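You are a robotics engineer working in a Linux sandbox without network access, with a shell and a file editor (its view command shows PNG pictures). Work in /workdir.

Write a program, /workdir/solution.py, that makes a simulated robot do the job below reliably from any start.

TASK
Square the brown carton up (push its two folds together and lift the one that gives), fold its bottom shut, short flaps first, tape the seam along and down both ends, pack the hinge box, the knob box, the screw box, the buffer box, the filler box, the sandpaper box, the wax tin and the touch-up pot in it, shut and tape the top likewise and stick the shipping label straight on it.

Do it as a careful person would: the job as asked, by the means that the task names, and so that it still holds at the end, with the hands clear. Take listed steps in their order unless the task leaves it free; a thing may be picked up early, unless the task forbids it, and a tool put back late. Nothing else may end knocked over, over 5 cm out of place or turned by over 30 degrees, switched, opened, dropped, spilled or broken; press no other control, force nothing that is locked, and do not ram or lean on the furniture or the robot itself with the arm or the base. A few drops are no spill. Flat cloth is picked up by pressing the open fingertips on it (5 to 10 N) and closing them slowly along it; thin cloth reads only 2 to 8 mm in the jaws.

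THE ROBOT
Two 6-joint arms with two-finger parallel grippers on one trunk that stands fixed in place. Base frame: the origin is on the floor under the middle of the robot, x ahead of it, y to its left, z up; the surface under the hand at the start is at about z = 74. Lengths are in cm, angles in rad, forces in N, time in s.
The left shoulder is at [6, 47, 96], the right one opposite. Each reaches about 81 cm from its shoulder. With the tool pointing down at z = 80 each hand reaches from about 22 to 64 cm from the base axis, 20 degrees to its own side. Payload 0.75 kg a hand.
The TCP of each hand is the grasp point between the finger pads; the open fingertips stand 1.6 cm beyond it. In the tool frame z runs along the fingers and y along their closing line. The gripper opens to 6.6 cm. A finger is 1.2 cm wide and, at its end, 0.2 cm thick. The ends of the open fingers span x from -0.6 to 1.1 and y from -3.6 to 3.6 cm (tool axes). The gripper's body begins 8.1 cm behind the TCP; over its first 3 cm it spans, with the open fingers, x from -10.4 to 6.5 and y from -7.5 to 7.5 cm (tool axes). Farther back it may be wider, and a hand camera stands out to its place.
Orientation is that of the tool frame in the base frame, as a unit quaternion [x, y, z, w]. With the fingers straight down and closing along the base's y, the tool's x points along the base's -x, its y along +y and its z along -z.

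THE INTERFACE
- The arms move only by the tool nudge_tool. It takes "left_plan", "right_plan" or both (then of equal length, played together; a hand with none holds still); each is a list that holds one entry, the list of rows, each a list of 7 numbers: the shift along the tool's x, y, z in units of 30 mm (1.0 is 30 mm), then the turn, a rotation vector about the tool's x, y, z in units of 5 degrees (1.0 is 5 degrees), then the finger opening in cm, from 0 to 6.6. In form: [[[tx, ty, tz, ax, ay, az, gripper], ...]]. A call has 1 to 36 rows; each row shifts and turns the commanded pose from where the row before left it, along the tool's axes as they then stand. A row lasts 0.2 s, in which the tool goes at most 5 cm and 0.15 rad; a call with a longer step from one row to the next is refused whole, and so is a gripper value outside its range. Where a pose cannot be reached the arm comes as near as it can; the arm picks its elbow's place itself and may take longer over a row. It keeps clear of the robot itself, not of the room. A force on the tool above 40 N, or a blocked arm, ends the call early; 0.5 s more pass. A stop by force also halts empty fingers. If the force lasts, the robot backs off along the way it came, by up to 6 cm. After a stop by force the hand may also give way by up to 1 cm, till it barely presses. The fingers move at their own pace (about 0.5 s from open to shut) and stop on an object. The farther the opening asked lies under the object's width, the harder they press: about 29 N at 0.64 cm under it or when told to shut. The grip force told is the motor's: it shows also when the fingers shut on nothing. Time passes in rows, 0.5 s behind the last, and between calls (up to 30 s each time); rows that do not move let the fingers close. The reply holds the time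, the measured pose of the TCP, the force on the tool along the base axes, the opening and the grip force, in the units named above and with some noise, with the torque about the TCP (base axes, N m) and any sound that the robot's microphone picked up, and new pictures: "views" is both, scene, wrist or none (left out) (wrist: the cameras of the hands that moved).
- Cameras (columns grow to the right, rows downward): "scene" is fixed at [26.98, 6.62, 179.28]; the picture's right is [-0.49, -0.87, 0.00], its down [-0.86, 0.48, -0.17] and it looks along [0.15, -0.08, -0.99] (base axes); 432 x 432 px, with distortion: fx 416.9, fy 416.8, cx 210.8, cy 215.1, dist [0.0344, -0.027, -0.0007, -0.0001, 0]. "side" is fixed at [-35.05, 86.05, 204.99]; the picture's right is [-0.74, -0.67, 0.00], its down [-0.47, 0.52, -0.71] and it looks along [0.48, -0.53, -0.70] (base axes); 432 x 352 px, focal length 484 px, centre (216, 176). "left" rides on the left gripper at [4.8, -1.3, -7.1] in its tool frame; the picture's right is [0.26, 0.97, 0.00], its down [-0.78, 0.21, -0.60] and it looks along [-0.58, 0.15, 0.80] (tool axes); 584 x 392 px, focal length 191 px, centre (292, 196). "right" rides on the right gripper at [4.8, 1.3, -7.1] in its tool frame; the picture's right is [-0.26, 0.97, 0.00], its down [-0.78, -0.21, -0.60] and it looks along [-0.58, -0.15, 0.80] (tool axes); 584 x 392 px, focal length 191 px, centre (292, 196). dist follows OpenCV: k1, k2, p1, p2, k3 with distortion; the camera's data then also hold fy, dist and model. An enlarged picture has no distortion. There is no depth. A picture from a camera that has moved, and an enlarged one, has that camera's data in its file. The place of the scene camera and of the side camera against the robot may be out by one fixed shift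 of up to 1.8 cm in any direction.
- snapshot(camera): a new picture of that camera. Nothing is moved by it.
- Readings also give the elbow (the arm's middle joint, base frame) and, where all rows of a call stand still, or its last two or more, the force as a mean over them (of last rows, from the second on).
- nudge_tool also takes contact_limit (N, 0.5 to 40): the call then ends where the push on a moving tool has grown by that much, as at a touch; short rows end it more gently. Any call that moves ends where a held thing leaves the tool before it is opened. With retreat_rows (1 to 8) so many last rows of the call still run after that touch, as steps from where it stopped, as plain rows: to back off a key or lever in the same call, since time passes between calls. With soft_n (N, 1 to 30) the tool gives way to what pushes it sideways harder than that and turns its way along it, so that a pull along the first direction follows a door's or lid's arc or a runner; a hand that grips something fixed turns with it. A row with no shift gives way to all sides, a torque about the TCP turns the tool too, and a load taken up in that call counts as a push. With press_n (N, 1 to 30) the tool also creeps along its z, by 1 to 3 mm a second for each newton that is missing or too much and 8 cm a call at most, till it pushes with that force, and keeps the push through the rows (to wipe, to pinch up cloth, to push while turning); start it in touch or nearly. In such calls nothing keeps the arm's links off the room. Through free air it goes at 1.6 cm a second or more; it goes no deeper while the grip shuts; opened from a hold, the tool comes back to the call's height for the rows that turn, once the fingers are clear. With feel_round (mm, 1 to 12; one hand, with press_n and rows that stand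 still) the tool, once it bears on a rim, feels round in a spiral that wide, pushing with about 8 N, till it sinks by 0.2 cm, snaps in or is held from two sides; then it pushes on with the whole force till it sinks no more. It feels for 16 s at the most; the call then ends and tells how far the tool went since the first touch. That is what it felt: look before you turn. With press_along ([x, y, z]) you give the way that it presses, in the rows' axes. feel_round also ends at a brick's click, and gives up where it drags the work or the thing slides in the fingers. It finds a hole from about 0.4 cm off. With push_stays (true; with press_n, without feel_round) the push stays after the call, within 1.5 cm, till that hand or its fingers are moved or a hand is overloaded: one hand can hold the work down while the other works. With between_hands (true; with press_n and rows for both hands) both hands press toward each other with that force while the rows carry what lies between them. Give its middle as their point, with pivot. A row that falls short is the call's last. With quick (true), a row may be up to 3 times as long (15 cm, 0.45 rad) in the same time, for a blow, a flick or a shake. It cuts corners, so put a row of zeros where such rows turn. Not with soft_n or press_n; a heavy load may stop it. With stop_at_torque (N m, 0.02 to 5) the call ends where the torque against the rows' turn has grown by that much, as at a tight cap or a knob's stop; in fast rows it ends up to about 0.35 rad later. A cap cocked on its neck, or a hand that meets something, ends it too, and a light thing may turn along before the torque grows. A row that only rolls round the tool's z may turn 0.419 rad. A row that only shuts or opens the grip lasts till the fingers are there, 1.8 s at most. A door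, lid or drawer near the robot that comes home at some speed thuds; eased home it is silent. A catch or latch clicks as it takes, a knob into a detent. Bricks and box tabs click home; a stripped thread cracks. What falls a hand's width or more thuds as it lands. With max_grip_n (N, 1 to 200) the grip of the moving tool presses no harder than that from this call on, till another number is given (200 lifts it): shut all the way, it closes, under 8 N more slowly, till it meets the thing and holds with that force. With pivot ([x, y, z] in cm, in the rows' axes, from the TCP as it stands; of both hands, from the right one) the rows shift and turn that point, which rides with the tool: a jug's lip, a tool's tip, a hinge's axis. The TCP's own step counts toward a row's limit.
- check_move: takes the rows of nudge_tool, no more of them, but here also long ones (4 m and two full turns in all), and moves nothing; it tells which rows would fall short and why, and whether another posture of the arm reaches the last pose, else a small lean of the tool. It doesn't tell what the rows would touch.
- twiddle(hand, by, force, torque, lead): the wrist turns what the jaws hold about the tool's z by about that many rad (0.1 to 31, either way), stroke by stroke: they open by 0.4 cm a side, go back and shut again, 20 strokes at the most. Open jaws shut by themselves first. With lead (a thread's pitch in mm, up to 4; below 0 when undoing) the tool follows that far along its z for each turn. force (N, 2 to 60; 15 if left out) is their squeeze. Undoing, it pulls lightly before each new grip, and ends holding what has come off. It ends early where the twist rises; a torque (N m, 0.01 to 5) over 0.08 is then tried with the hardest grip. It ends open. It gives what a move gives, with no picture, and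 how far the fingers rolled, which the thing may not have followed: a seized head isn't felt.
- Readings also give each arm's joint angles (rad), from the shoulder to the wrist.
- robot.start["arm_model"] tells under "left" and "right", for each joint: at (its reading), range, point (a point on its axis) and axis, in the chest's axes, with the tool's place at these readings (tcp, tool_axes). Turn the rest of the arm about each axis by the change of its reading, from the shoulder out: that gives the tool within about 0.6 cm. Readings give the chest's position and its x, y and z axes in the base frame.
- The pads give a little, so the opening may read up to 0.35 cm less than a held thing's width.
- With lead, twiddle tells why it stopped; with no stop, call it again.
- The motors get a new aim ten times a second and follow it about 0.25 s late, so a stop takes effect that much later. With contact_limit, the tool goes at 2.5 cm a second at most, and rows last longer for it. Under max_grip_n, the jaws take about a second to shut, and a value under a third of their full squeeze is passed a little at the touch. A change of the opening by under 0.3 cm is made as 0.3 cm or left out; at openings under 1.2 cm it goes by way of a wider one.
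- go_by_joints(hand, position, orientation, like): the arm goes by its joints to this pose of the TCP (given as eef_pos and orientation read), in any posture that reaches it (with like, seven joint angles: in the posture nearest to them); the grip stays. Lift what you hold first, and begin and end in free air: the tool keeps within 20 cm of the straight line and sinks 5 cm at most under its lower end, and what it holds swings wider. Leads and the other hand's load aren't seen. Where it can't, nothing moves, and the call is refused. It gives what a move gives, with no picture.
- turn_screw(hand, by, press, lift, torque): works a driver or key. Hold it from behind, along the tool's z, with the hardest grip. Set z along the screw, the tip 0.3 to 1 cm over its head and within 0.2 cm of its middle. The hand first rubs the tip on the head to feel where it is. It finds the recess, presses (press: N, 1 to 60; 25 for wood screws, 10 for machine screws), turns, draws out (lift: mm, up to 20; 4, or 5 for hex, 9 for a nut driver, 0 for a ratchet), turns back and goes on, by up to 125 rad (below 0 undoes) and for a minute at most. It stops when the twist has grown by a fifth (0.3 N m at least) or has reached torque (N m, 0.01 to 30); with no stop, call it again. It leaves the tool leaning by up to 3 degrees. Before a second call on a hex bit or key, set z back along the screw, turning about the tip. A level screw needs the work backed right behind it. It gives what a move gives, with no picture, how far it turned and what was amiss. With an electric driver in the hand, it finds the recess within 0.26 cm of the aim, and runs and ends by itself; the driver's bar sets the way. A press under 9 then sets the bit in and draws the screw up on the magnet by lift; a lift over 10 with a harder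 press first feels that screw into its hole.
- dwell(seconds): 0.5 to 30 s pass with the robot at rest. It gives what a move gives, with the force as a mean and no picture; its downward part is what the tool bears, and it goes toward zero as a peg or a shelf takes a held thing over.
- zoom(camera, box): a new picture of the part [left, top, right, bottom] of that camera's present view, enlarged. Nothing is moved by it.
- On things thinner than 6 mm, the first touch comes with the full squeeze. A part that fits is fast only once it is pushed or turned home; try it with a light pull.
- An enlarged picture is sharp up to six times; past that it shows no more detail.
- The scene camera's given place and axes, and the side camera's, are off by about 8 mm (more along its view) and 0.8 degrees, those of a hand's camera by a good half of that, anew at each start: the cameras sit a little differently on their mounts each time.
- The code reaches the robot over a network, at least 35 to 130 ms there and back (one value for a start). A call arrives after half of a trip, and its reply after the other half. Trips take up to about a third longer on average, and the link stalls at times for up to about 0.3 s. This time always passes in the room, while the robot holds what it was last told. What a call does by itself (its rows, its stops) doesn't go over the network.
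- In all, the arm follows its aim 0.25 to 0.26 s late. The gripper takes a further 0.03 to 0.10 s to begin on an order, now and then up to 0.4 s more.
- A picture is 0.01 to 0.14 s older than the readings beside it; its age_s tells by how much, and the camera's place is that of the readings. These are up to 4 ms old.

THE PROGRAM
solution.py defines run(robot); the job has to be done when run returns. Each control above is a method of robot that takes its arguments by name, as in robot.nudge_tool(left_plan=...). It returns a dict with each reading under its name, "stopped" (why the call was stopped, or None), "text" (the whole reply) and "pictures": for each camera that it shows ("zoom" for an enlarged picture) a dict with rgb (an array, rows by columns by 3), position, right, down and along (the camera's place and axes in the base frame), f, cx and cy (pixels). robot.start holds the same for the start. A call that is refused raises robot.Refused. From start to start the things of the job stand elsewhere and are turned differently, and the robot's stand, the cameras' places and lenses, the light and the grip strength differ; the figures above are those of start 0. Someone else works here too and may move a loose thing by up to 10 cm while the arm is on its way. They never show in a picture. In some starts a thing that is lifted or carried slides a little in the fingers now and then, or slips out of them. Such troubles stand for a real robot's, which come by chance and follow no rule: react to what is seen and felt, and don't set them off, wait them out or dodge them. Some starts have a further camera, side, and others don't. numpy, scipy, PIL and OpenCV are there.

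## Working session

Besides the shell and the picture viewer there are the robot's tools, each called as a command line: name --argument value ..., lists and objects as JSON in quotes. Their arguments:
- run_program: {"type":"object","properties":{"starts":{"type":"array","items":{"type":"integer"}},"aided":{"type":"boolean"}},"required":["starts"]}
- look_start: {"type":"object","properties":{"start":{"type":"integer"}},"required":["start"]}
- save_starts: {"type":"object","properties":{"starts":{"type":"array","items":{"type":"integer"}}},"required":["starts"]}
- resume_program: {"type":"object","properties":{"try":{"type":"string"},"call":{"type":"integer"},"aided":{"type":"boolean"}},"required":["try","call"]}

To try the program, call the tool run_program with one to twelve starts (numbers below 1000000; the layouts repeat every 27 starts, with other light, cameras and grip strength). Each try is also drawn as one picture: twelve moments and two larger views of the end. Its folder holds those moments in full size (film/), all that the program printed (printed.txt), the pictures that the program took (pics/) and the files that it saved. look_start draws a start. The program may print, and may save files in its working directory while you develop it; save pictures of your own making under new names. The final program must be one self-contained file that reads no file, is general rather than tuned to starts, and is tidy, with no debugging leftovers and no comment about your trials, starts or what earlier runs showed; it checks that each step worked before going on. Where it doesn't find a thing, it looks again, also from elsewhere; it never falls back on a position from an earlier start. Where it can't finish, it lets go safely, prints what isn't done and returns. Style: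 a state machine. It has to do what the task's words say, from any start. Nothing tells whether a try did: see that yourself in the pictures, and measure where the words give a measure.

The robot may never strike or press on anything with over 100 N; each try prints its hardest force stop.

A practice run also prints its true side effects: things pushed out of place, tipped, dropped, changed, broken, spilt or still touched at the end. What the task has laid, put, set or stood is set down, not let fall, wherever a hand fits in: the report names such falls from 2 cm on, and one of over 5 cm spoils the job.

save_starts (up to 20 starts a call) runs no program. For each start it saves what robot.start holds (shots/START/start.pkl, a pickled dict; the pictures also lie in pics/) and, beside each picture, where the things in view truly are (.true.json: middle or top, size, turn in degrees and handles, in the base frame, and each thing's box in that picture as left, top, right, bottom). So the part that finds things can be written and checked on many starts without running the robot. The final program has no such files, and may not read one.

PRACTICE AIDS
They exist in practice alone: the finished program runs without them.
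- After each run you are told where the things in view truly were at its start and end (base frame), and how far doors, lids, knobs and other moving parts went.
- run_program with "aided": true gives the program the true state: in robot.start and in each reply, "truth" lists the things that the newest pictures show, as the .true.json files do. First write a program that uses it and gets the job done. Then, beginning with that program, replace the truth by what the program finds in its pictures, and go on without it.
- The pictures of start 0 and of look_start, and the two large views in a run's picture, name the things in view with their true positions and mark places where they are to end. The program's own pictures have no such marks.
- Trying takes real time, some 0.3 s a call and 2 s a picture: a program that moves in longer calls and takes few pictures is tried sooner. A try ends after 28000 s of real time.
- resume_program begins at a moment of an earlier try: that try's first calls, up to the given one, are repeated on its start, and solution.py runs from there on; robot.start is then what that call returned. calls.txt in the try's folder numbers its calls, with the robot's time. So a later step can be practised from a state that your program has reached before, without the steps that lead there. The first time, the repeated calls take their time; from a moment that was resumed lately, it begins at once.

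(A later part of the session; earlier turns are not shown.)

```bash
cd /workdir; sed -n 225,547p src/d_plan.py
```

```text
        """The points near the bench that the carton and the hands pass through."""
        hands = [pose @ hull(0) for pose in self.stop_way()[1::2]] + [self.lead_way()[1] @ hull(0)]
        points = np.vstack([self.sweep(), *hands])
        return points[points[:, 2] < TABLE + 9]

    def choose_styles(self, obstacles):
        def left(*style):
            self.stop_style = style
            return rate(LEFT, self.stop_way(), 0, obstacles, enough=1.2) + (style[0] + style[1]) / 200 - style[2] / 100

        def right(*style):
            self.lead_style = style
            return rate(RIGHT, self.lead_way(), 0, obstacles) - abs(style[0] - leans[0]) / 40 - style[1] / 100 + 0.2

        tilts = [(27, 40), (27, 27)] + [(14, 36), (14, 20)] * bool(self.start)
        leans = (-25, -17) if self.start else (27, 20)
        a, self.stop_style = best_of([(*tilt, pitch) for tilt in tilts for pitch in (0, 15)], left)
        b, self.lead_style = best_of(product(leans, (0, 12, 24, 34)), right)
        return min(a, b) + (a + b) / 4


def plan_squaring(blank, start, obstacles, goods=(), slide=False):
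    """The merit and the plan. The goods can be set aside and, with `slide`, the flat carton be slid to a better
    place first; it should come to lie where both arms work well."""
    def place(pull, push, shift):
        plan = Squaring(blank @ Pose((-pull, push, 0)), start, shift)
        x, y, _ = plan.frame(plan.LAST).p
        room = plan.room()
        effort = (pull + push) / 15 + 0.5 * bool(pull + push) + shift / 60
        effort += 0.4 * sum(clearance(room, good.blocks()) < 0.9 for good in goods)
        return 1.5 * soft(clearance(room, obstacles) / 1.4) - abs(x - 40) / 25 - abs(y + 10) / 25 - effort, plan

    slides = product((0, 3, 6, 9), (0, 2.5, 4.5, 6.5)) if slide else [(0, 0)]
    places = [place(*way, shift) for way in slides for shift in range(0, 25, 3)]
    plans = [(merit - abs(x) / 20, Squaring(plan.blank, start, plan.shift, x))
             for merit, plan in sorted(places, key=lambda pair: -pair[0])[:8] for x in (0, -2.5, 2)]
    return max(((merit + plan.choose_styles(obstacles), plan) for merit, plan in plans), key=lambda pair: pair[0])


def plan_sliding(blank, goal, obstacles):
    """The hand and its way that drag the flat carton along under the open fingertips."""
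    def way(hand, roll, pitch):
        R = ry(-pitch) @ DOWN @ rz(roll)
        return [pose @ tip_at((0, HINGE_B + 3.5, 0), R) for pose in (blank, blank.toward(goal, 1.25))]

    options = product(SIDE, (0, -45, 45, -90, 90), (0, 15))
    option = best_of(options, lambda *o: rate(o[0], [way(*o)[0] + 7 * EZ, *way(*o)], 5, obstacles) - abs(o[1]) / 300 - o[2] / 30)[1]
    return option[0], way(*option)


def end_tool(hand, tilt):
    """The tool closing across the seam, tilted from straight down to point away from this hand's end."""
    return axes((0, SIDE[hand] * sind(tilt), -cosd(tilt)), (0, -SIDE[hand], 0))


class Standing:
    """The left hand pinches the upper long flap of the lying carton and stands the carton on its other flaps."""

    MIDDLE = Pose((0, 0, -HIGH))

    def __init__(self, carton, goal, swing, lift, early):
        self.carton, self.goal, self.lift, self.early = carton, goal, lift, early
        self.pinch = Pose((WIDE, 1, 7.4), end_tool(LEFT, swing))
        self.held = flap_pose(Pose(), 0, 1, -4) @ flap_pose(Pose(), 0, 1, 0).inv() @ self.pinch

    def approach(self):
        grasp = self.carton.top @ self.pinch
        return [grasp + self.carton.foot.R @ vec(-4.5, 2.5, 0.4), grasp]

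    def tops(self):
        first, last = self.carton.top @ self.MIDDLE + self.lift * EZ, self.goal.top @ self.MIDDLE + 5 * EZ
        return [Pose(first.toward(last, min(1, part * self.early)).p, first.toward(last, part).R) @ self.MIDDLE.inv()
                for part in np.linspace(0, 1, 11)]

    def carry(self):
        return [top @ self.held for top in self.tops()]

    def merit(self, obstacles):
        body = self.carton.top.inv() @ self.carton.points()
        room = min(clearance(top @ body, obstacles) for top in self.tops())
        return min(rate(LEFT, [*self.approach(), *self.carry(), self.goal.top @ self.pinch], 4, obstacles), 2 * soft(room / 2.5))


def plan_standing(carton, work, obstacles):
    def plan(swing, lift, early, yaw):
        return Standing(carton, Carton(BOTTOM_UP, *work.p[:2], yaw), swing, lift, early)

    merit, option = best_of(product((35, 25, 45, 55), (10, 13), (1, 2.5), (45, 35)),
                            lambda *o: plan(*o).merit(obstacles) - abs(o[0] - 35) / 100 - o[1] / 100 - o[2] / 50 + o[3] / 100)
    return merit, plan(*option)


# ---------------------------------------------------------------- flaps and tape

SHORT_ARC = [(6 * sind(a) - 0.3 * cosd(a), 6 * cosd(a) + 0.2 * sind(a)) for a in range(0, 61, 10)] + \
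            [(5.3, 2), (5.3, 1), (5.2, 0), (4.8, -1), (4.3, -2.5), (3.6, -4)]


def short_pusher(carton, hand, inward, up, gap=6.4, squared=0.0):
    """The inner fingertip so far in from this hand's short flap's hinge; the outer finger straddles the wall."""
    side = SIDE[hand]
    hinge = Pose((WIDE, -side * LONG, 0), rz(-carton.shear * (1 - squared))) @ Pose((-WIDE, 0, 0), rz(90 - 90 * side))
    return carton.top @ hinge @ tip_at((2.5, inward - gap / 2, up), ry(-15) @ DOWN)


def long_pusher(top, hand, angle, out=0.0, radius=6.3, shift=(0, 0, 0)):
    """The open fingertips on this hand's long flap."""
    side = -SIDE[hand]
    flap = flap_pose(top @ Pose(4 * EY), 0, side, angle)
    tilt, twist = (45, np.interp(angle, (0, 80), (-28, 0))) if hand == LEFT else (33, 0)
    R = turn(flap.R[:, 0], twist) @ top.R @ rz(90 + 90 * side) @ ry(-tilt) @ DOWN
    return tip_at(flap @ vec(0.5 + out, 0, radius) + top.R @ shift, R)


def seam_holder(top, up):
    """The open left hand, a finger on each long flap."""
    return top @ tip_at((0, 7, up), end_tool(LEFT, 35))


GUN_GRIP = Pose((-4.1, -1.7, GUN_HIGH - 0.55), DOWN @ rz(180))
GUN_HANGING = Pose((-5.1, -1.7, -1.35), axes((0.735, 0, -0.68), EX))
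# The stretches aim off the seam by as much as the arm and the gun give way under the push.
Stretch = namedtuple("Stretch", "first last normal depth leans lengths")
NEAR_END = Stretch(vec(-0.1, -13.6, -3.1), vec(-0.5, -13.6, -0.1), -EY, 1.9, (-20, -20), 2)
SEAM = Stretch(vec(-0.55, -12, 1.4), vec(0.8, 10.8, 1.4), EZ, 0.8, (-12, -12, -5, 16), 14)
FAR_END = Stretch(vec(1.1, 13.6, 0.3), vec(1.4, 13.6, -2.7), EY, 2.0, (66, 66), 17)


def gun_at(top, point, lean, skew=0):
    """The gun with its roller at this point of the carton's top frame, its handle leaning toward +y.
    At the far end it is skewed toward the arm."""
    R = ry(-skew * ramp(lean, 16, 45)) @ rx(-lean) @ np.c_[-EZ, -EY, -EX]
    return top @ Pose(point - R @ ROLLER, R)


def plan_skew(top, hanging):
    def merit(skew):
        q = postures(RIGHT, gun_at(top, FAR_END.first + EY, FAR_END.leans[0], skew) @ hanging)[0][0]
        return min((q[2] - 36) / 3, slack(q)) - skew / 10

    return max(range(0, 15, 2), key=merit)


def plan_gun_grip(gun, home, obstacles):
    """The tool's pose in the gun's frame for taking it where it lies and laying it back at `home`."""
    def grip(twist, pitch):
        return Pose(GUN_GRIP.p, ry(-pitch) @ rz(twist) @ GUN_GRIP.R)

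    def merit(twist, pitch):
        way = [grip(twist, pitch) + up for up in (vec(0, 0, 0), 5 * EZ, vec(-4, 0, 14))]
        reach = min(rate(RIGHT, [place @ pose for pose in way], 5, obstacles) for place in (gun, home))
        return reach - abs(twist) / 20 - abs(pitch) / 30

    return grip(*best_of(product((0, -6, 6, -12, 12), (0, -8, 8)), merit)[1])


# ---------------------------------------------------------------- turning over

def squeezers(bottom, out, aslant=0.0, steep=0.0):
    """Both hands on the end walls; `bottom` lies in the taped bottom, z toward the top."""
    poses = {}
    for hand, swing, pitch in ((LEFT, 41 * aslant, 25 * steep - 12 * aslant), (RIGHT, 24 * aslant, 22 * steep)):
        side, lean = SIDE[hand], rx(-SIDE[hand] * pitch) @ rz(swing)
        up = EZ * 2.5 * (1 if pitch >= 0 else -1)
        tip = vec(0, -side * (LONG + out + 0.5 * abs(sind(swing))), 6.4) + up - lean @ up
        poses[hand] = bottom @ tip_at(tip, lean @ axes((0, side, 0), EX))
    return poses


def needed_room(work, packing):
    """Points that the carton and the hands pass just over the bench once the carton stands."""
    outline = patch(-WIDE, WIDE, -LONG, LONG) + 1.5 * EZ
    points = [work.toward(packing, part) @ outline for part in np.linspace(0, 1, 8)]
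    points += [pose @ hull(5) for out in (0, 1.8) for pose in squeezers(packing, out, 0, 1).values()]
    points = np.vstack(points)
    return points[points[:, 2] < TABLE + 6]


# ---------------------------------------------------------------- goods

FLOOR, HOVER = 0.6, 6.0
LONG_ENDS, SHORT_ENDS, ON_TOP = [(3.5, 1), (3.5, -1)], [(-3.5, 1), (-3.5, -1)], (3, 0)
SLOTS = {"filler box": LONG_ENDS, "sandpaper box": LONG_ENDS, "buffer box": [*SHORT_ENDS, ON_TOP],
         "wax tin": [*SHORT_ENDS, ON_TOP], "screw box": [*SHORT_ENDS, ON_TOP], "hinge box": [(3.7, 0)],
         "knob box": [(-3.7, 0.3), (-3.7, -0.3)], "touch-up pot": [(-3.7, 0.3), (-3.7, -0.3)]}
Pick = namedtuple("Pick", "hand pitch yaw lean")


def item_grip(item, pitch, yaw=0.0, lean=0.0):
    """The tool in the item's frame, closing across its width."""
    R = rz(yaw) @ rx(lean) @ ry(-pitch) @ DOWN
    tips = max(0.6 + 2.6 * abs(sind(lean)), item.height - 2.3) + 0.3 * abs(sind(pitch))
    return Pose(EZ * (tips - TIP * R[2, 2]) + R[:, 1] * R[2, 1] * (item.height / 2 - tips - TIP) - 0.25 * R[:, 0], R)


def wide_for(item, spare=2.2):
    return round(min(OPEN, item.width + spare), 1)


def pick_options(item, obstacles):
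    """For each hand and pitch, the best way to take the item with its merit, best first."""
    period = 15 if item.round else 90 if item.length < item.width + 0.5 else 180
    found = []
    for hand, pitch in product(SIDE, range(-48, 49, 6)):
        def merit(yaw, off, lean):
            grasp = item.pose @ item_grip(item, pitch, yaw + off, lean)
            above = [grasp, grasp + 4 * EZ]
            return rate(hand, above, wide_for(item, 2.2 + abs(off) / 20), obstacles, enough=1.2) - abs(off) / 30 - abs(lean) / 15

        value, style = best_of(product(range(0, 360, period), [0] if item.round else (0, -12, 12, -24, 24), [0]), merit)
        if value < 0.8 and not item.round:
            value, style = best_of(product(range(0, 360, period), (0, -12, 12, -24, 24), (0, -9, 9, -17, 17)), merit)
        if value > -0.2:
            found.append((value - abs(pitch) / 80, Pick(hand, pitch, style[0] + style[1], style[2])))
    return sorted(found, reverse=True)


def in_slot(foot, item, place, facing, lean, nod):
    """The held item's frame at its place; it leans so that the hand stays between the flaps."""
    x, y, z = place
    R = ry(-np.sign(x) * lean) @ rz(-90 * facing) @ ry(-nod)
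    return foot @ Pose((x, y, z + item.width / 2 * sind(lean) + item.length / 2 * abs(sind(nod))), R)


def way_into(foot, hand, place, release):
    """Tool poses from over the carton's flaps down to the release."""
    over = Pose(foot @ vec(0, place[1] * 0.3, 24), release.R)
    for _ in range(10):
        if ease(postures(hand, over)[0][0]) < 4:
            over = Pose(over.p, turn(np.cross(EZ, shoulder(hand) - over.p), 4) @ over.R)
    return [over, release + (8.5 - place[2]) * EZ, release]


def plan_packing(item, picks, foot, place, obstacles):
    """The merit, the best of the picks and the way of holding the item at its place (facing, lean, nod)."""
    def merit(pick, facing, lean, nod):
        release = in_slot(foot, item, place, facing, lean, nod) @ item_grip(item, pick.pitch)
        way = [release + (8.5 - place[2]) * part * EZ for part in (0, 0.5, 1)]
        return rate(pick.hand, way, wide_for(item, 1.2), obstacles, enough=0.7) - abs(nod) / 25 - lean / 100

    found = (-np.inf, None, None)
    for taking, pick in picks:
        if taking + 1.85 + min(taking, 1.85) > found[0]:
            placing, style = best_of(product([pick], (1, -1), (15, 19, 23), (0, -8, 8, -14, 14)), merit)
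            found = max(found, (taking + placing + min(taking, placing), pick, style[1:]), key=lambda one: one[0])
    return found


def plan_setting_aside(item, busy, clutter, obstacles):
    """The merit, the pick and the held item's frame at a free place, away from the `busy` points."""
    places = np.mgrid[24:66:1.5, -60:44:1.5, TABLE + 1:TABLE + 2].reshape(3, -1).T
    free = np.min([cKDTree(busy[:, :2]).query(places[:, :2])[0] + 0.5, clutter.margin(places) + 1,
                   *(obstacle.distance(places) for obstacle in obstacles)], axis=0) - np.hypot(item.length, item.width) / 2

    found = (-np.inf, None, None)
    for taking, pick in pick_options(item, obstacles)[:10]:
        stretch = np.linalg.norm((places - shoulder(pick.hand))[:, :2], axis=1)
        liking = 1.5 * np.minimum(free / 2.5, 1) - np.maximum(stretch - 52, 0) / 14 - np.maximum(26 - stretch, 0) / 10
        liking -= np.linalg.norm(places - item.pose.p, axis=1) / 150
        liking[(free < 0.3) | (stretch > 57 + 20 * abs(sind(pick.pitch)))] = -np.inf
        for _ in range(5):
            k = liking.argmax()
            if taking + 2 + min(taking, 2) + liking[k] <= found[0]:
                break
            spot, outward = places[k, :2], heading(places[k] - shoulder(pick.hand))

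            def merit(aside):
                release = on_table(*spot, outward + aside) @ item_grip(item, pick.pitch)
                return rate(pick.hand, [release, release + 4 * EZ], wide_for(item), obstacles) - abs(wrap(aside, 180)) / 90

            placing, (aside,) = best_of(product(range(-180, 180, 30)), merit)
            found = max(found, (taking + placing + min(taking, placing) + liking[k], pick, on_table(*spot, outward + aside)),
                        key=lambda one: one[0])
            liking[np.linalg.norm(places - places[k], axis=1) < 5] = -np.inf
    return found


def plan_dragging(item, obstacles):
    """The merit, the hand and its way that drag the item toward that hand's shoulder under the fingertips."""
    outline = item.pose @ patch(-item.length / 2, item.length / 2, -item.width / 2, item.width / 2) + 1.5 * EZ

    def way(hand, aside, pitch, swing):
        home = heading(shoulder(hand) - item.pose.p)
        first = tip_at(item.pose.p + (item.height - 0.9) * EZ, rz(home + 180 + swing) @ ry(-pitch) @ DOWN)
        return [first + HOVER * EZ, first, first + 8 * rz(home + aside)[:, 0]]

    def merit(hand, aside, pitch, swing):
        poses = way(hand, aside, pitch, swing)
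        room = min(clearance(outline + (poses[2].p - poses[1].p) * part, obstacles) + 1.5 - 1.5 * part for part in (0.3, 0.6, 1))
        return rate(hand, poses, 2, obstacles) + 2 * soft(room / 3) - abs(aside) / 90 - pitch / 100 - abs(swing) / 100

    value, option = best_of(product(SIDE, range(-80, 81, 20), (10, 25, 40, 52), (0, -30, 30)), merit)
    return value, option[0], way(*option)


# ---------------------------------------------------------------- the label

LABEL_OVER = (15, 12, 1.2)
LABEL_WAY = [(15, 6, 1.2), (15, 4.3, 1.2), (17, 3, 0.55), (21, 1.5, 0.1), (25, 0.5, 0)]
LABEL_OFF = [(25, 1.1, -2), (27, 2.5, -3.5), (38, 7, -3.5)]


def label_tool(sheet, swing, pitch, up=0.0, ahead=0.0):
    """The tool that pinches the free end of a label lying at `sheet`."""
    return sheet @ tip_at((1.5 - LABEL_LONG + ahead, 0, up), rz(swing) @ ry(pitch) @ axes(EX, EY))


def label_place(top, facing):
    return top @ Pose((3.8, 0, 0.3), rz(90 * facing))


def plan_label(label, top, obstacles, carton):
    """The merit, the swing and pitch at which the right hand takes the label, and the way it faces on the carton."""
    sheet = label + FEEDER_HIGH * EZ

    def merit(swing, pitch, facing):
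        pinch = label_tool(sheet, swing, pitch)
        back = sheet.R @ rz(swing) @ -EX
        laying = [label_tool(label_place(top, facing), swing, *step) for step in (LABEL_OVER, *LABEL_WAY[::4], *LABEL_OFF)]
        return min(rate(RIGHT, [pinch + 3.5 * back, pinch, pinch + 4 * back + 11 * EZ], 2.5, obstacles + carton, 1, 1.0),
                   rate(RIGHT, laying, 0, obstacles, 1)) - abs(swing) / 80 - abs(pitch - 15) / 50

    return best_of(product(range(-50, 71, 10), (15, 21, 27), (-1, 1)), merit)
```

```bash
cd /workdir; cat src/a_base.py; cat src/dev.py
```

```text
"""Square up, tape, pack, seal and label the brown carton. Lengths in cm, base frame."""
import re
from collections import Counter, namedtuple
from functools import lru_cache
from itertools import product

import cv2
import numpy as np
from scipy import ndimage
from scipy.spatial import cKDTree
from scipy.spatial.transform import Rotation

LEFT, RIGHT = "left", "right"
SIDE = {LEFT: -1, RIGHT: 1}
TABLE = 74.0
TIP = 1.6
OPEN = 6.6


class Trouble(Exception):
    """A step that could not be done or did not work."""


class NoWay(Trouble):
    """A pose that the arm cannot get to."""


# ---------------------------------------------------------------- geometry

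def vec(*values):
    return np.array(values, float)


EX, EY, EZ = np.eye(3)


def unit(v):
    return np.asarray(v, float) / np.linalg.norm(v)


def turn(axis, degrees):
    return cv2.Rodrigues(unit(axis) * np.radians(degrees))[0]


def rx(degrees):
    c, s = np.cos(np.radians(degrees)), np.sin(np.radians(degrees))
    return np.array([[1, 0, 0], [0, c, -s], [0, s, c]])


def ry(degrees):
    c, s = np.cos(np.radians(degrees)), np.sin(np.radians(degrees))
    return np.array([[c, 0, s], [0, 1, 0], [-s, 0, c]])


def rz(degrees):
    c, s = np.cos(np.radians(degrees)), np.sin(np.radians(degrees))
    return np.array([[c, -s, 0], [s, c, 0], [0, 0, 1]])


def sind(degrees):
    return np.sin(np.radians(degrees))


def cosd(degrees):
    return np.cos(np.radians(degrees))


def heading(v):
    return np.degrees(np.arctan2(v[1], v[0]))


def wrap(degrees, period=360):
    return (degrees + period / 2) % period - period / 2


def ramp(value, start, end):
    return np.clip((value - start) / (end - start), 0, 1)


def rotvec(R):
    return Rotation.from_matrix(R).as_rotvec()


def from_rotvec(v):
    return cv2.Rodrigues(np.array(v, float))[0]


def axes(z, x):
    """The rotation with this z axis whose x axis is nearest to x."""
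    z = unit(z)
    x = unit(np.asarray(x, float) - z * np.dot(x, z))
    return np.c_[x, np.cross(z, x), z]


DOWN = axes(-EZ, -EX)


class Pose:
    def __init__(self, p=(0, 0, 0), R=np.eye(3)):
        self.p, self.R = np.array(p, float), np.array(R, float)

    def __matmul__(self, other):
        if isinstance(other, Pose):
            return Pose(self.p + self.R @ other.p, self.R @ other.R)
        return np.asarray(other, float) @ self.R.T + self.p

    def __add__(self, shift):
        return Pose(self.p + shift, self.R)

    def inv(self):
        return Pose(-self.R.T @ self.p, self.R.T)

    def ahead(self, cm):
        return self + self.R[:, 2] * cm

    def toward(self, other, part):
        return Pose(self.p + (other.p - self.p) * part, self.R @ from_rotvec(rotvec(self.R.T @ other.R) * part))

    def gap(self, other):
        """Distance in cm and angle in degrees to the other pose."""
        cosine = np.clip((np.trace(self.R.T @ other.R) - 1) / 2, -1, 1)
        return np.linalg.norm(self.p - other.p), np.degrees(np.arccos(cosine))


def tip_at(point, R):
    """The tool pose that has its fingertips at the point."""
    return Pose(point, R).ahead(-TIP)


def on_table(x, y, yaw):
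    return Pose((x, y, TABLE), rz(yaw))


# ---------------------------------------------------------------- kinematics (joint angles in degrees)

UPPER_ARM = vec(6, 0, 30)
FOREARM, HAND = 30.0, 20.0
JOINT_LOW = vec(-175, -104, 2, -175, -105, -175)
JOINT_HIGH = vec(109, 70, 178, 175, 126, 175)
FLANGE = np.array([[0, 0, 1], [0, 1, 0], [-1, 0, 0.0]])


def shoulder(hand):
    return vec(6, -47 * SIDE[hand], 96)


def chain(hand, q):
    """Elbow, wrist and tool pose at these joint angles."""
    s = SIDE[hand]
    upper = rz(s * q[0]) @ ry(q[1])
    fore = upper @ ry(q[2] - 90)
    elbow = shoulder(hand) + upper @ UPPER_ARM
    wrist = elbow + fore[:, 0] * FOREARM
    last = fore @ rx(s * q[3]) @ ry(q[4]) @ rx(s * q[5])
    return elbow, wrist, Pose(wrist + last[:, 0] * HAND, last @ FLANGE)


def forward(hand, q):
    return chain(hand, q)[2]


def postures(hand, pose):
    """Both wrist postures for a tool pose, and how many cm of stretch the arm has to spare."""
    s = SIDE[hand]
    w = pose.p - pose.R[:, 2] * HAND - shoulder(hand)
    d, upper = np.linalg.norm(w), np.linalg.norm(UPPER_ARM)
    bend = np.arctan2(UPPER_ARM[0], UPPER_ARM[2])
    lift = np.arccos(np.clip((upper ** 2 + d * d - FOREARM ** 2) / (2 * upper * d), -1, 1))
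    fold = np.arccos(np.clip((d * d - upper ** 2 - FOREARM ** 2) / (2 * upper * FOREARM), -1, 1))
    arm = np.degrees([s * np.arctan2(w[1], w[0]), np.arctan2(np.hypot(w[0], w[1]), w[2]) - lift - bend, fold + bend])
    M = (rz(s * arm[0]) @ ry(arm[1] + arm[2] - 90)).T @ pose.R @ FLANGE.T
    found = [np.r_[arm, np.degrees([s * np.arctan2(f * M[1, 0], -f * M[2, 0]), f * np.arccos(np.clip(M[0, 0], -1, 1)),
                                    s * np.arctan2(f * M[0, 1], f * M[0, 2])])] for f in (1, -1)]
    return found, upper + FOREARM - d


def inverse(hand, pose, near):
    """The joint angles for a tool pose that continue from `near`."""
    found = [near + wrap(q - near) for q in postures(hand, pose)[0]]
    return min(found, key=lambda q: np.abs(q - near).sum())


def slack(q):
    """Degrees left to the nearest joint limit, the stretched elbow counting as one."""
    return min((q - JOINT_LOW).min(), (JOINT_HIGH - q).min(), q[2] - 28)


def sag_and_friction(hand, q):
    """By how many degrees gravity pulls the joints off their command and friction holds them back."""
    elbow, wrist, tool = chain(hand, q)
    outward = rz(SIDE[hand] * q[0])[:, 0]
    load = (0.5 * elbow + 0.6 * wrist + 0.3 * tool.p - 1.4 * shoulder(hand)) @ outward / 50
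    return vec(0, 1.16 * load - 0.4, 0, 0, 0.1, 0), vec(0.15, 0.33 + 0.79 * abs(load), 0.55, 0.3, 0.3, 0.3)


# ---------------------------------------------------------------- motion

class Arm:
    """One arm: its calibration, where it is and what it has been told."""

    def __init__(self, hand, reading):
        self.hand = hand
        self.offsets = np.zeros(6)
        self.play = np.zeros(6)
        self.mount = Pose()
        self.load = None
        self.gain = np.ones(3)
        self.way = np.zeros(6)
        self.bias = np.zeros(6)
        self.traits = np.tile(vec(0, 1), (6, 1))
        self.doubt = np.tile(np.diag([0.2, 0.3]) ** 2, (6, 1, 1))
        self.read(reading)
        self.grip = min(OPEN, self.opening)
        self.command = self.reported
        self.aim = self.joints.copy()

    def read(self, reading):
        name = self.hand + "_"
        self.joints = np.degrees(np.array(reading[name + "joint angles"])[[0, 1, 3, 4, 5, 6]])
        self.reported = Pose(reading[name + "eef_pos"], Rotation.from_quat(reading[name + "orientation"]).as_matrix())
        self.opening = reading[name + "opening"]
        self.force = np.array(reading[name + "force"])

    @property
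    def q(self):
        return self.joints + self.offsets

    @property
    def pose(self):
        """Where the tool truly is."""
        return forward(self.hand, self.q)

    @property
    def goal(self):
        """Where the tool was last sent."""
        return forward(self.hand, self.aim + self.offsets)

    @property
    def tip(self):
        return self.pose.ahead(TIP).p

    def lag(self, q):
        """How far the joints rest from their command, given the way they last moved."""
        sag, friction = sag_and_friction(self.hand, q)
        return sag + self.traits[:, 0] - self.way * friction * self.traits[:, 1]

    def learn(self):
        """After a move through free air: refines each joint's sag and friction."""
        friction = sag_and_friction(self.hand, self.joints)[1]
        for j, miss in enumerate(self.joints - self.aim + self.bias):
            if abs(self.way[j]) == 1 and abs(miss) < 1.3:
                row = vec(1, -self.way[j] * friction[j])
                gain = self.doubt[j] @ row / (row @ self.doubt[j] @ row + 0.25 ** 2)
                self.traits[j] += gain * miss
                self.doubt[j] += np.diag([0.04, 0.02]) ** 2 - np.outer(gain, row @ self.doubt[j])

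    def resting_command(self):
        """The command under which the arm would rest where it is."""
        return forward(self.hand, self.joints - self.lag(self.joints))

    def commands(self, path):
        """Tool commands that lead the joints along a path of true joint angles, in spite of friction."""
        poses = []
        for q in path:
            q = q - self.offsets
            self.way = np.clip(self.way + (q - self.aim) / 0.15, -1, 1)
            self.bias *= np.exp(-np.abs(q - self.aim).max() / 25)
            self.aim = q
            poses.append(forward(self.hand, q - self.lag(q) - self.bias))
        return poses


class Motion:
    """Moves one or both hands along paths of true tool poses."""

    def __init__(self, robot):
        self.robot = robot
        self.reply = robot.start
        self.heard = Counter()
        self.arms = {hand: Arm(hand, robot.start) for hand in SIDE}

    def take(self, reply):
        self.reply = reply
        self.heard.update(re.findall(r"\w+", " ".join(re.findall(r"heard:(.*)", reply["text"]))))
        for arm in self.arms.values():
            arm.read(reply)
        return reply

    def play(self, commands, **options):
        """Sends tool commands row by row; returns why the robot stopped, or None."""
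        rows = {hand: [] for hand in commands}
        ends = {hand: [self.arms[hand].command] for hand in commands}
        for step in zip(*commands.values()):
            gaps = [ends[hand][-1].gap(pose) for hand, pose in zip(commands, step)]
            parts = int(max(max(cm / 4.8, angle / 8.3) for cm, angle in gaps)) + 1
            for hand, pose in zip(commands, step):
                first = ends[hand][-1]
                for k in range(1, parts + 1):
                    ends[hand].append(first.toward(pose, k / parts))
                    change = ends[hand][-2].inv() @ ends[hand][-1]
                    rows[hand].append([*(change.p / 3), *(np.degrees(rotvec(change.R)) / 5), self.arms[hand].grip])
        count = len(next(iter(rows.values())))
        size = -(-count // -(-count // 36))
        for first in range(0, count, size):
            plans = {hand + "_plan": [np.array(rows[hand][first:first + size]).tolist()] for hand in rows}
            reply = self.take(self.robot.nudge_tool(**plans, **options))
            short = re.search(r".*out of reach.*", reply["text"])
            stopped = reply["stopped"] or short and short.group()
            if stopped:
                self.resume(stopped, {hand: poses[first:first + size + 1] for hand, poses in ends.items()})
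                return stopped
        for hand in commands:
            self.arms[hand].command = ends[hand][-1]
        return None

    def resume(self, why, ends):
        """Finds where the commands stand after a stop."""
        row = re.search(r"row (\d+)", why)
        for hand, poses in ends.items():
            arm = self.arms[hand]
            k = min(int(row.group(1)), len(poses) - 1) if row else 0
            arm.command = arm.reported
            if "out of reach" in why:
                arm.command = arm.resting_command() if hand + " hand out of reach" in self.reply["text"] else poses[k]
            elif row and "row's line" in why:
                way = poses[k].p - poses[k - 1].p
                arm.command = poses[k]
                if np.linalg.norm(way) > 0.02:
                    arm.command = poses[k] + unit(way) * (unit(way) @ (arm.reported.p - poses[k].p))
            arm.aim = arm.joints.copy()

    def trace(self, paths, free=True, **options):
        """Follows paths of true joint angles, one row for each entry; `free` if nothing pushes back."""
        joints = np.stack([np.vstack([self.arms[hand].aim + self.arms[hand].offsets, path])
                           for hand, path in paths.items()])
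        parts = np.ceil(np.abs(np.diff(joints, axis=1)).max(axis=(0, 2)) / 11 + 1e-6).astype(int)
        stopped = self.play({hand: self.arms[hand].commands(
            [q for a, b, n in zip(path, path[1:], parts) for q in np.linspace(a, b, n + 1)[1:]])
            for hand, path in zip(paths, joints)}, **options)
        if free and not stopped:
            for hand in paths:
                self.arms[hand].learn()
        return stopped

    def move(self, speed=3.0, spin=7.0, **options):
        """Goes straight through the tool poses given as left= and right=, at `speed` cm a row."""
        legs = {hand: options.pop(hand) for hand in SIDE if hand in options}
        legs = {hand: [self.arms[hand].goal] + ([way] if isinstance(way, Pose) else list(way))
                for hand, way in legs.items()}
        paths = {hand: [self.arms[hand].aim + self.arms[hand].offsets] for hand in legs}
        for k in range(max(map(len, legs.values())) - 1):
            pairs = {hand: (way[min(k, len(way) - 1)], way[min(k + 1, len(way) - 1)]) for hand, way in legs.items()}
            gaps = [a.gap(b) for a, b in pairs.values()]
            count = max(1, int(np.ceil(max(max(cm / speed, angle / spin) for cm, angle in gaps) - 1e-3)))
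            for hand, (a, b) in pairs.items():
                for i in range(1, count + 1):
                    paths[hand].append(inverse(hand, a.toward(b, i / count), paths[hand][-1]))
        return self.trace({hand: path[1:] for hand, path in paths.items()}, **options)

    def swing(self, **options):
        """Goes by the joints to the true joint angles given as left= and right=."""
        goals = {hand: options.pop(hand) for hand in SIDE if hand in options}
        starts = {hand: self.arms[hand].aim + self.arms[hand].offsets for hand in goals}
        count = max(int(np.max(np.abs(goals[hand] - starts[hand]) / vec(4, 4, 5, 7, 7, 8))) + 1 for hand in goals)
        return self.trace({hand: np.linspace(starts[hand], goals[hand], count + 1)[1:] for hand in goals}, **options)

    def settle(self, *hands, within=0.25, tries=3):
        """In free air: takes out what is left between each tool and its goal."""
        for _ in range(tries):
            commands = {}
            for hand in hands:
                arm = self.arms[hand]
                cm, angle = arm.pose.gap(arm.goal)
                error = arm.joints - arm.aim
                if cm > 1.5 or angle > 3:
                    arm.command = arm.resting_command()
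                    arm.bias = np.zeros(6)
                elif cm > within or angle > 5 * within:
                    arm.bias = np.clip(arm.bias + 0.8 * error, -2, 2)
                else:
                    continue
                arm.way = np.where(np.abs(error) > 0.3, -0.8 * np.sign(error), arm.way)
                commands[hand] = arm.commands([arm.aim + arm.offsets] * 2)
            if not commands:
                return
            self.play(commands)

    def jaws(self, rows=3, **options):
        """Sets the finger openings given as left= and right=."""
        hands = [hand for hand in SIDE if hand in options]
< truncated lines 391-398 >
...eType('devmod'); sys.modules['devmod']=_mod
for _k,_v in list(globals().items()):
    if isinstance(_v,type) and _v.__module__==__name__: _v.__module__='devmod'; setattr(_mod,_k,_v)
np.set_printoptions(precision=2,suppress=True,linewidth=250)
DRY=os.environ.get('DRY')
LOG=open('log.txt','w',buffering=1)
def say(*a): print(re.sub(r'\[ +','[',re.sub(r'(?<=\S) +',' ',' '.join(map(str,a)))),file=LOG)
NAMES={'flat carton':'brown carton','tape gun':'red tape gun'}
class Rec:
    def __init__(s,robot):
        s.r=robot; s.start=robot.start; s.Refused=robot.Refused; s.n=0; s.truth={}; s.see(robot.start); s.clock=0
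    def see(s,r):
        s.clock=r.get('clock',getattr(s,'clock',0))
        for t in r.get('truth') or []: s.truth[t['name']]=dict(t,n=s.n)
    def __getattr__(s,name):
        if name.startswith('__'): raise AttributeError
        f=getattr(s.r,name)
        def g(**k):
            r=f(**k); s.n+=1; s.see(r); return r
        return g
def logged(name,show):
    f=globals()[name]
    def g(*a,**k):
        t=time.time(); r=f(*a,**k); say('  PLAN',name,show(r,*a),'%.1fs'%(time.time()-t)); return r
    globals()[name]=g
logged('plan_squaring',lambda r,*a:'%.2f slide %s shift %s x %s stop %s lead %s'%(r[0],(a[0].inv()@r[1].blank).p[:2],r[1].shift,r[1].x,r[1].stop_style,r[1].lead_style))
logged('plan_standing',lambda r,*a:'%.2f lift %s early %s yaw %s swing %.0f'%(r[0],r[1].lift,r[1].early,r[1].goal.values[2],np.degrees(np.arcsin(-r[1].pinch.R[1,2]))))
logged('plan_gun_grip',lambda r,*a:'off %.0f'%r.gap(GUN_GRIP)[1])
logged('plan_label',lambda r,*a:'%.2f %s'%r)
logged('plan_packing',lambda r,i,pk,f,pl,o:'%s %.2f %s %s at %s best pick %.2f'%(i.name,r[0],r[1] and tuple(r[1]),r[2],np.round(pl,1),pk[0][0] if pk else -9))
logged('pick_options',lambda r,i,*a:'%s %s %d'%(i.name,i.pose.p[:2].round(),len(r)))
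logged('plan_setting_aside',lambda r,i,*a:'%s %.2f %s %s -> %s'%(i.name,r[0],r[1] and tuple(r[1]),i.pose.p[:2].round(),r[2] and r[2].p[:2]))
logged('plan_dragging',lambda r,i,*a:'%s %.2f %s %s'%(i.name,r[0],r[1],r[2][2].p))
_route=route
def route(arm,goal,obstacles):
    t=time.time(); p=_route(arm,goal,obstacles)
    c=[clearance(arm_points(arm.hand,q,arm.grip,arm.load),obstacles) for q in p]; k=int(np.argmin(c))
    if c[k]<.7 or time.time()-t>2:
        P=arm_points(arm.hand,p[k],arm.grip,arm.load); say('  ROUTE',arm.hand,'room %.1f at %d/%d'%(c[k],k,len(p)),min(obstacles,key=lambda o:o.distance(P).min()).name,'%.1fs'%(time.time()-t))
    return p
class DevMotion(Motion):
    job=None
    def trace(s,paths,**o):
        w=[]
        for h,p in paths.items():
            p=np.array(p); sl=[slack(q) for q in p]; k=int(np.argmin(sl))
            if sl[k]<2 or p[:,2].max()>164: w.append('%s slack %.0f at %d/%d q=%s'%(h,sl[k],k,len(p),np.round(p[k])))
            if np.abs(p[:,4]).min()<8 and sys._getframe(1).f_code.co_name=='move': w.append('%s singular %.0f'%(h,np.abs(p[:,4]).min()))
        if DRY and sys._getframe(1).f_code.co_name=='move':
            n=len(p); low={}; j=s.job; W=j.obstacles(j.carton,j.blank)+[BENCH_TOP] if j.state not in('pack','take_label') else j.obstacles()
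            for k in range(0,n):
                pts={h:arm_points(h,paths[h][k] if h in paths else a.q,a.grip,a.load if j.state=='tape' else None) for h,a in s.arms.items()}
                for h in paths:
                    for B in W:
                        d=clearance(pts[h],[B])
                        if d<low.get((h,B.name),(-1.05 if B.name=='bench' and j.state in('square','open_up','clear') else .3,))[0]: low[h,B.name]=(d,k)
                if np.linalg.norm(pts[LEFT].mean(0)-pts[RIGHT].mean(0))<35:
                    d=cKDTree(pts[LEFT]).query(pts[RIGHT],distance_upper_bound=3)[0].min()
                    if d<low.get(('hands',''),(1.2,))[0]: low['hands','']=(d,k)
            w+=['%s/%s %.1f at %d/%d'%(*key,*v,n) for key,v in low.items()]
        if w: say('  WARN',where(),'; '.join(w))
        return super().trace(paths,**o)
    def play(s,commands,**o):
        if DRY:
            for h in commands:
                a=s.arms[h]; a.joints=a.aim.copy(); a.command=commands[h][-1]; a.reported=forward(h,a.joints); a.opening=a.grip
            s.robot.n+=1; s.robot.clock+=.2*len(commands[h])+.6; s.heard.update(['snap']*where().startswith('tear_off')); return
        r=super().play(commands,**o); t=''
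        for h in commands:
            a=s.arms[h]; t+=' %s %s e%s F%s g%.1f'%(h[0],np.round(a.tip,1),np.round(a.pose.p-a.goal.p,1),np.round(a.force).astype(int),a.opening)
            if a.load is not None: t+=' G%.0f'%s.reply[h+'_gripper_force']+(' T%s'%np.round(s.reply[h+'_wrist_torque'],2))*(s.job.state=='tape')
        extra=[l for l in s.reply['text'].split('\n') if not re.match(r'(left|right)_(eef_pos|orientation|force|wrist_torque|opening|gripper_force|joint angles|elbow|mean force):|chest|clock|stops so|(left|right) joints allow',l)]
        say(s.robot.n,'%.0f'%s.reply['clock'],where(),t,*extra)
        if any('heard' in l and not re.fullmatch(r'heard: (rip|snap)',l) for l in extra) or r: say('  NOTE',s.robot.n,where(),*extra)
        return r
def where():
    f=sys._getframe(1); skip=('play','trace','move','go','push','travel','where','swing','jaws','roll','lead','press','_press','lower','carry','look_at','view_carton')
    while f.f_code.co_name in skip: f=f.f_back
    return '%s:%d'%(f.f_code.co_name,f.f_lineno)
class DevJob(Job):
    state=''
    def __init__(s,robot):
        super().__init__(Rec(robot)); s.motion=DevMotion(s.robot); s.arms=s.motion.arms; s.motion.job=s
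    def true(s,name,fresh=12):
        t=s.robot.truth.get(NAMES.get(name,name)); return t if t and t['n']>=s.robot.n-fresh else None
    def err(s,thing):
        t=s.true(thing.name,30)
        if not t or thing.pose is None: return '?'
        yaw=t['yaw']+90*(thing.name in('flat carton','shipping label'))
        return '%s %.0f'%(np.round(thing.pose.p[:2]-t['centre'][:2],1),wrap(thing.yaw-yaw,90 if 'knob' in thing.name else 180)*(not getattr(thing,'round',0)))
    def carton_truth(s,c):
        t=s.true('brown carton')
        if not t: return '?'
        T={k[13:]:v['now'] for k,v in s.robot.truth.items() if 'now' in v and v['n']>=s.robot.n-12}
        w=[f(T[k]) for k,f in(('right wall',float),('left wall',float),('back wall',lambda v:180-v)) if k in T]
        front=c.panels()[2]; mid=(front[0]+front[1])/2; mid=mid-c.top.R[:,2]*HIGH
        if c.stance==UPRIGHT: mid=c.top@vec(WIDE,0,-HIGH)
        m='top' if c.stance==UPRIGHT else 'bottom'; order=('back','front') if c.stance==UPRIGHT else ('front','back')
        return 'err %s yaw %.0f tilt %s wall %s/%.0f flaps %s / %s'%(np.round(mid-t['centre'],1),wrap(c.values[2]-t['yaw']-90,180),t['tilt'],w[:1],90-c.shear,[T.get('%s %s flap'%(k,m)) for k in('right','left',*order)],np.round(c.flaps))
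    def keep(s,tag,views,*more):
        with open('views.pkl','ab') as f:
            out=[]
            for v in views:
                u=copy.copy(v); u.colours=None; u.arm=copy.copy(v.arm); u.rgb=cv2.imencode('.png',v.rgb)[1]; out.append(u)
            pickle.dump((tag,s.robot.n,out,more,s.robot.truth),f)
    def save(s):
        d={k:v for k,v in vars(s).items() if k not in('robot','motion')}
        if s.clutter is not None:
            if not os.path.exists('clutter.pkl'): pickle.dump(s.clutter,open('clutter.pkl','wb'))
            d.pop('clutter'); d['fixed']=[b for b in s.fixed if b is not s.clutter]
        with open('state.pkl','ab') as f: pickle.dump((s.robot.n,d),f)
    def restore(s,run,n):
        f=open('/workdir/runs/%s/state.pkl'%run,'rb')
        while 1:
            k,d=pickle.load(f)
            if k==n: break
        vars(s).update(d); s.motion.arms=s.arms; s.robot.n=n; s.clutter=pickle.load(open('/workdir/runs/%s/clutter.pkl'%run,'rb'))
        s.fixed.append(s.clutter)
        if 'clock' in s.robot.start: s.motion.take(s.robot.start)
    def search(s,thing,views,near=None):
        before=thing.pose; r=super().search(thing,views,near)
        if before is not None: say('  SEARCH',thing.name,r,before.p[:2],'->',thing.pose.p[:2],s.err(thing))
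        return r
    def follow(s,thing,views):
        before=thing.pose; m=refit(views,thing)[1]; r=super().follow(thing,views)
        say('  SEE',thing.name,r,'m%.2f'%m,'moved %.1f'%thing.pose.gap(before)[0],'err',s.err(thing))
        if len(views)<9 or thing is s.blank: s.keep('follow',views,thing)
        return r
    def check_stowed(s,item,hand):
        super().check_stowed(item,hand); t=s.true(item.name)
        say('  STOWED',item.name,s.packed[item.name].p,'true',t and (np.round(s.carton.foot.inv()@t['centre'],1),wrap(t['yaw']-s.carton.values[2]-90,180).round(),t['tilt']))
    def bears_down(s,h):
        r=super().bears_down(h) or bool(DRY); say('  BEARS',r,'%.2f'%(s.arms[h].pose.p-s.arms[h].goal.p)[2],s.arms[h].force)
        return r and not (SABOTAGE and s.state=='open_up')
    def squeeze(s):
        F=super().squeeze(); L,R=s.arms.values(); say('  SQUEEZE %.0f %.2f'%(F,np.linalg.norm(L.tip-R.tip)-np.linalg.norm(L.goal.ahead(TIP).p-R.goal.ahead(TIP).p))); return F
JOB=[None]
_fit_carton=fit_carton
def fit_carton(views,guesses,loose=(12,12,12,12)):
    j=JOB[0]; t=time.time(); c,m=_fit_carton(views,guesses,loose); say('  CARTON',j.state,c.stance,len(views),'m%.2f'%m,np.round(c.values[:3],1),j.carton_truth(c),'%.1fs'%(time.time()-t))
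    j.keep('carton',views,guesses,loose,c); return c,m
_fit_hanging_gun=fit_hanging_gun
def fit_hanging_gun(views,gun,tool,hanging):
    j=JOB[0]; h,m=_fit_hanging_gun(views,gun,tool,hanging); t=j.true('tape gun'); G=tool@h.inv(); N=tool@hanging.inv(); e=''
    if t:
        d=unit(np.array(t['centre'])-t['handles'][0]); z=unit(G.R[:,2]-d*(d@G.R[:,2])); T=Pose(t['centre'],axes(z,turn(z,-10.36)@d)); C=j.carton.top.R
        e='roller err %s nominal err %s'%((G@ROLLER-T@ROLLER)@C,(N@ROLLER-T@ROLLER)@C)
    say('  GUN m%.2f'%m,len(views),h.p-hanging.p,'%.1f'%h.gap(hanging)[1],e); j.keep('gun',views,gun,tool,h); return h,m
_press=Taping.press
def press(s,stretch,cm):
    r=_press(s,stretch,cm); j=s.worker; o=''; snap='SNAP' if s.heard['snap'] else ''
    if DRY:
        r=(cm%2==0) and (stretch is not SEAM or cm>0) or stretch is SEAM and cm==23; r=r if stretch is not FAR_END else cm%2==1; s.lengths+=r; s.silent*=not r; return r
    if j.robot.truth and TRUE_ROLLER and (stretch is not SEAM or cm in(0,12,23) or s.silent>1):
        j.robot.snapshot(camera='right'); t=j.true('tape gun',0); c=j.true('brown carton',400)
        if t and c:
            G=j.arms[RIGHT].pose@s.hanging.inv(); d=unit(np.array(t['centre'])-t['handles'][0]); z=unit(G.R[:,2]-d*(d@G.R[:,2])); T=Pose(t['centre'],axes(z,turn(z,-10.36)@d))
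            yaw=j.carton.values[2]; yaw+=wrap(c['yaw']+90-yaw,180); C=Pose(c['centre'],rz(yaw))@Pose((-WIDE if j.carton.stance==UPRIGHT else WIDE,0,HIGH)); o=C.inv()@(T@ROLLER)
            a=C.R.T@T.R[:,0]; o='%.1f,%.1f,%.1f,L%.0f'%(*o,np.degrees(np.arctan2(-a[1],-a[2])))
    say('  TAPE','NSF'[[stretch is x for x in(NEAR_END,SEAM,FAR_END)].index(True)],'%g'%cm,'%.1f'%s.aside,'%.2f'%s.deeper,'RIP' if r else '-',s.lengths,snap or '.',o or '.','trim',s.trim); return r
Taping.press=press
TRUE_ROLLER=False
class DryJob(DevJob):
    def survey(s):
        import json,glob
        T={t['name']:t for f in glob.glob('/workdir/shots/%s/pics/*.true.json'%DRY) for t in json.load(open(f))['things']}
        T.update(pickle.load(open('/workdir/extra.pkl','rb')).get(int(DRY),{}))
        c=T['brown carton']; s.blank.pose=K=on_table(*c['centre'][:2],wrap(c['yaw']+90,180))
        g=T.get('red tape gun'); s.gun.pose=on_table(*g['centre'][:2],g['yaw']) if g else on_table(max(K.p[0],40)+5,K.p[1]-41+min(0,5-heading(K.R[:,0]))*.2,10)
        l=T['shipping label']; s.label.pose=on_table(*l['centre'][:2],l['yaw']+90)
        for n,i in s.items.items(): i.pose=on_table(*T[n]['centre'][:2],T[n]['yaw'])
        r=([t['centre'] for n,t in T.items() if n=='end rail']+[(0,min((32.5,37.5,42.5),key=lambda y:abs(y-46-K.p[1])))])[0]; dx=5*(int(DRY) in(6,15)); y=r[1]
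        C=s.clutter=Clutter.__new__(Clutter); cells=np.moveaxis(np.indices(C.CELLS),0,-1)+C.low
        front=max(69+dx,max(i.pose.p[0] for i in s.items.values() if abs(i.pose.p[1]-y+35)<24)+3.3)
        B=[Block('',Pose((45.5+dx,y,74)),(10,4.5,4)),Block('',Pose((30.5+dx,y+4,74)),(2.2,7.5,3)),Block('',Pose((front+15,y-38,74)),(15,20,40)),Block('',Pose((45+dx,y+25,74)),(9,14,4))]+[Block('',Pose((x+dx,y,74)),(1.5,2.8,21)) for x in(39,45.5,52)]
        solid=np.min([b.distance(cells) for b in B],axis=0)<0
        C.field=np.float32(ndimage.distance_transform_edt(~solid)-ndimage.distance_transform_edt(solid))-.5
        C.inland=ndimage.distance_transform_edt((cells[:,:,0,0]>22+dx)&(cells[:,:,0,1]>y-97))
        s.choose_workplace(); s.fixed.append(C)
        for h,a in s.arms.items(): a.joints=postures(h,SURVEY[-1][h==RIGHT])[0][0]; a.aim=a.joints.copy()
        return 'clear'
    def see(s,*hands): return [None]
    def locate(s,thing,views=()): pass
    def holds(s,*a): return True
    def squeeze(s): return 22
    def lower(s,h,r): s.push(**{h:r})
    def gives(s,plan,h):
        a=np.r_[0:31:5]; s.push(left=list(map(plan.stop,a)),right=list(map(plan.lead,a))); return True
    def check_stowed(s,*a): pass
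    def save(s): pass
if DRY:
    def fit_carton(views,guesses,loose=None):
        if len(views)<2: say('  WARN',JOB[0].state,'views',len(views))
        return guesses[0],1
    def fit_hanging_gun(views,gun,tool,hanging):
        if len(views)<2: say('  WARN gun views',len(views))
        return hanging,1
    def refit(views,thing): return thing.pose,1
RESUME={}
STOP_AT=os.environ.get("STOP")
def run(robot):
    job=JOB[0]=(DryJob if DRY else DevJob)(robot); job.state='survey'
    k=int(re.search(r'start(\d+)',os.getcwd()).group(1)) if not DRY else 0
    job.number=k
    if k in RESUME and not DRY: job.restore(*RESUME[k])
    visits=Counter()
    try:
        while job.state not in('done',STOP_AT) and job.robot.clock<CUT:
            visits[job.state]+=1
            if visits[job.state]>min(MOST_VISITS.get(job.state,6),PATIENCE if job.state=='recover' else 99):
                job.state='done' if job.state=='give_up' else 'give_up'; continue
            job.save(); say('STATE',job.state,job.robot.n,'t %.0f'%job.robot.clock)
            try: job.state=getattr(job,job.state)()
            except (Trouble,robot.Refused) as e:
                say('TROUBLE',job.state,job.robot.n,e,[f.lineno for f in traceback.extract_tb(e.__traceback__)[1:3]])
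                if DRY: raise
                job.robot.snapshot(camera='scene'); job.state=job.state if job.state=='give_up' else 'recover'
    except Exception as e:
        say('FAIL',job.state,job.robot.n,repr(e),'' if isinstance(e,Trouble) else traceback.format_exc())
    if not DRY: job.robot.snapshot(camera='scene')
    say('END',job.state,job.robot.n,'t %.0f'%job.robot.clock,job.undone)
PATIENCE=3
CUT=1250
SABOTAGE={}
```

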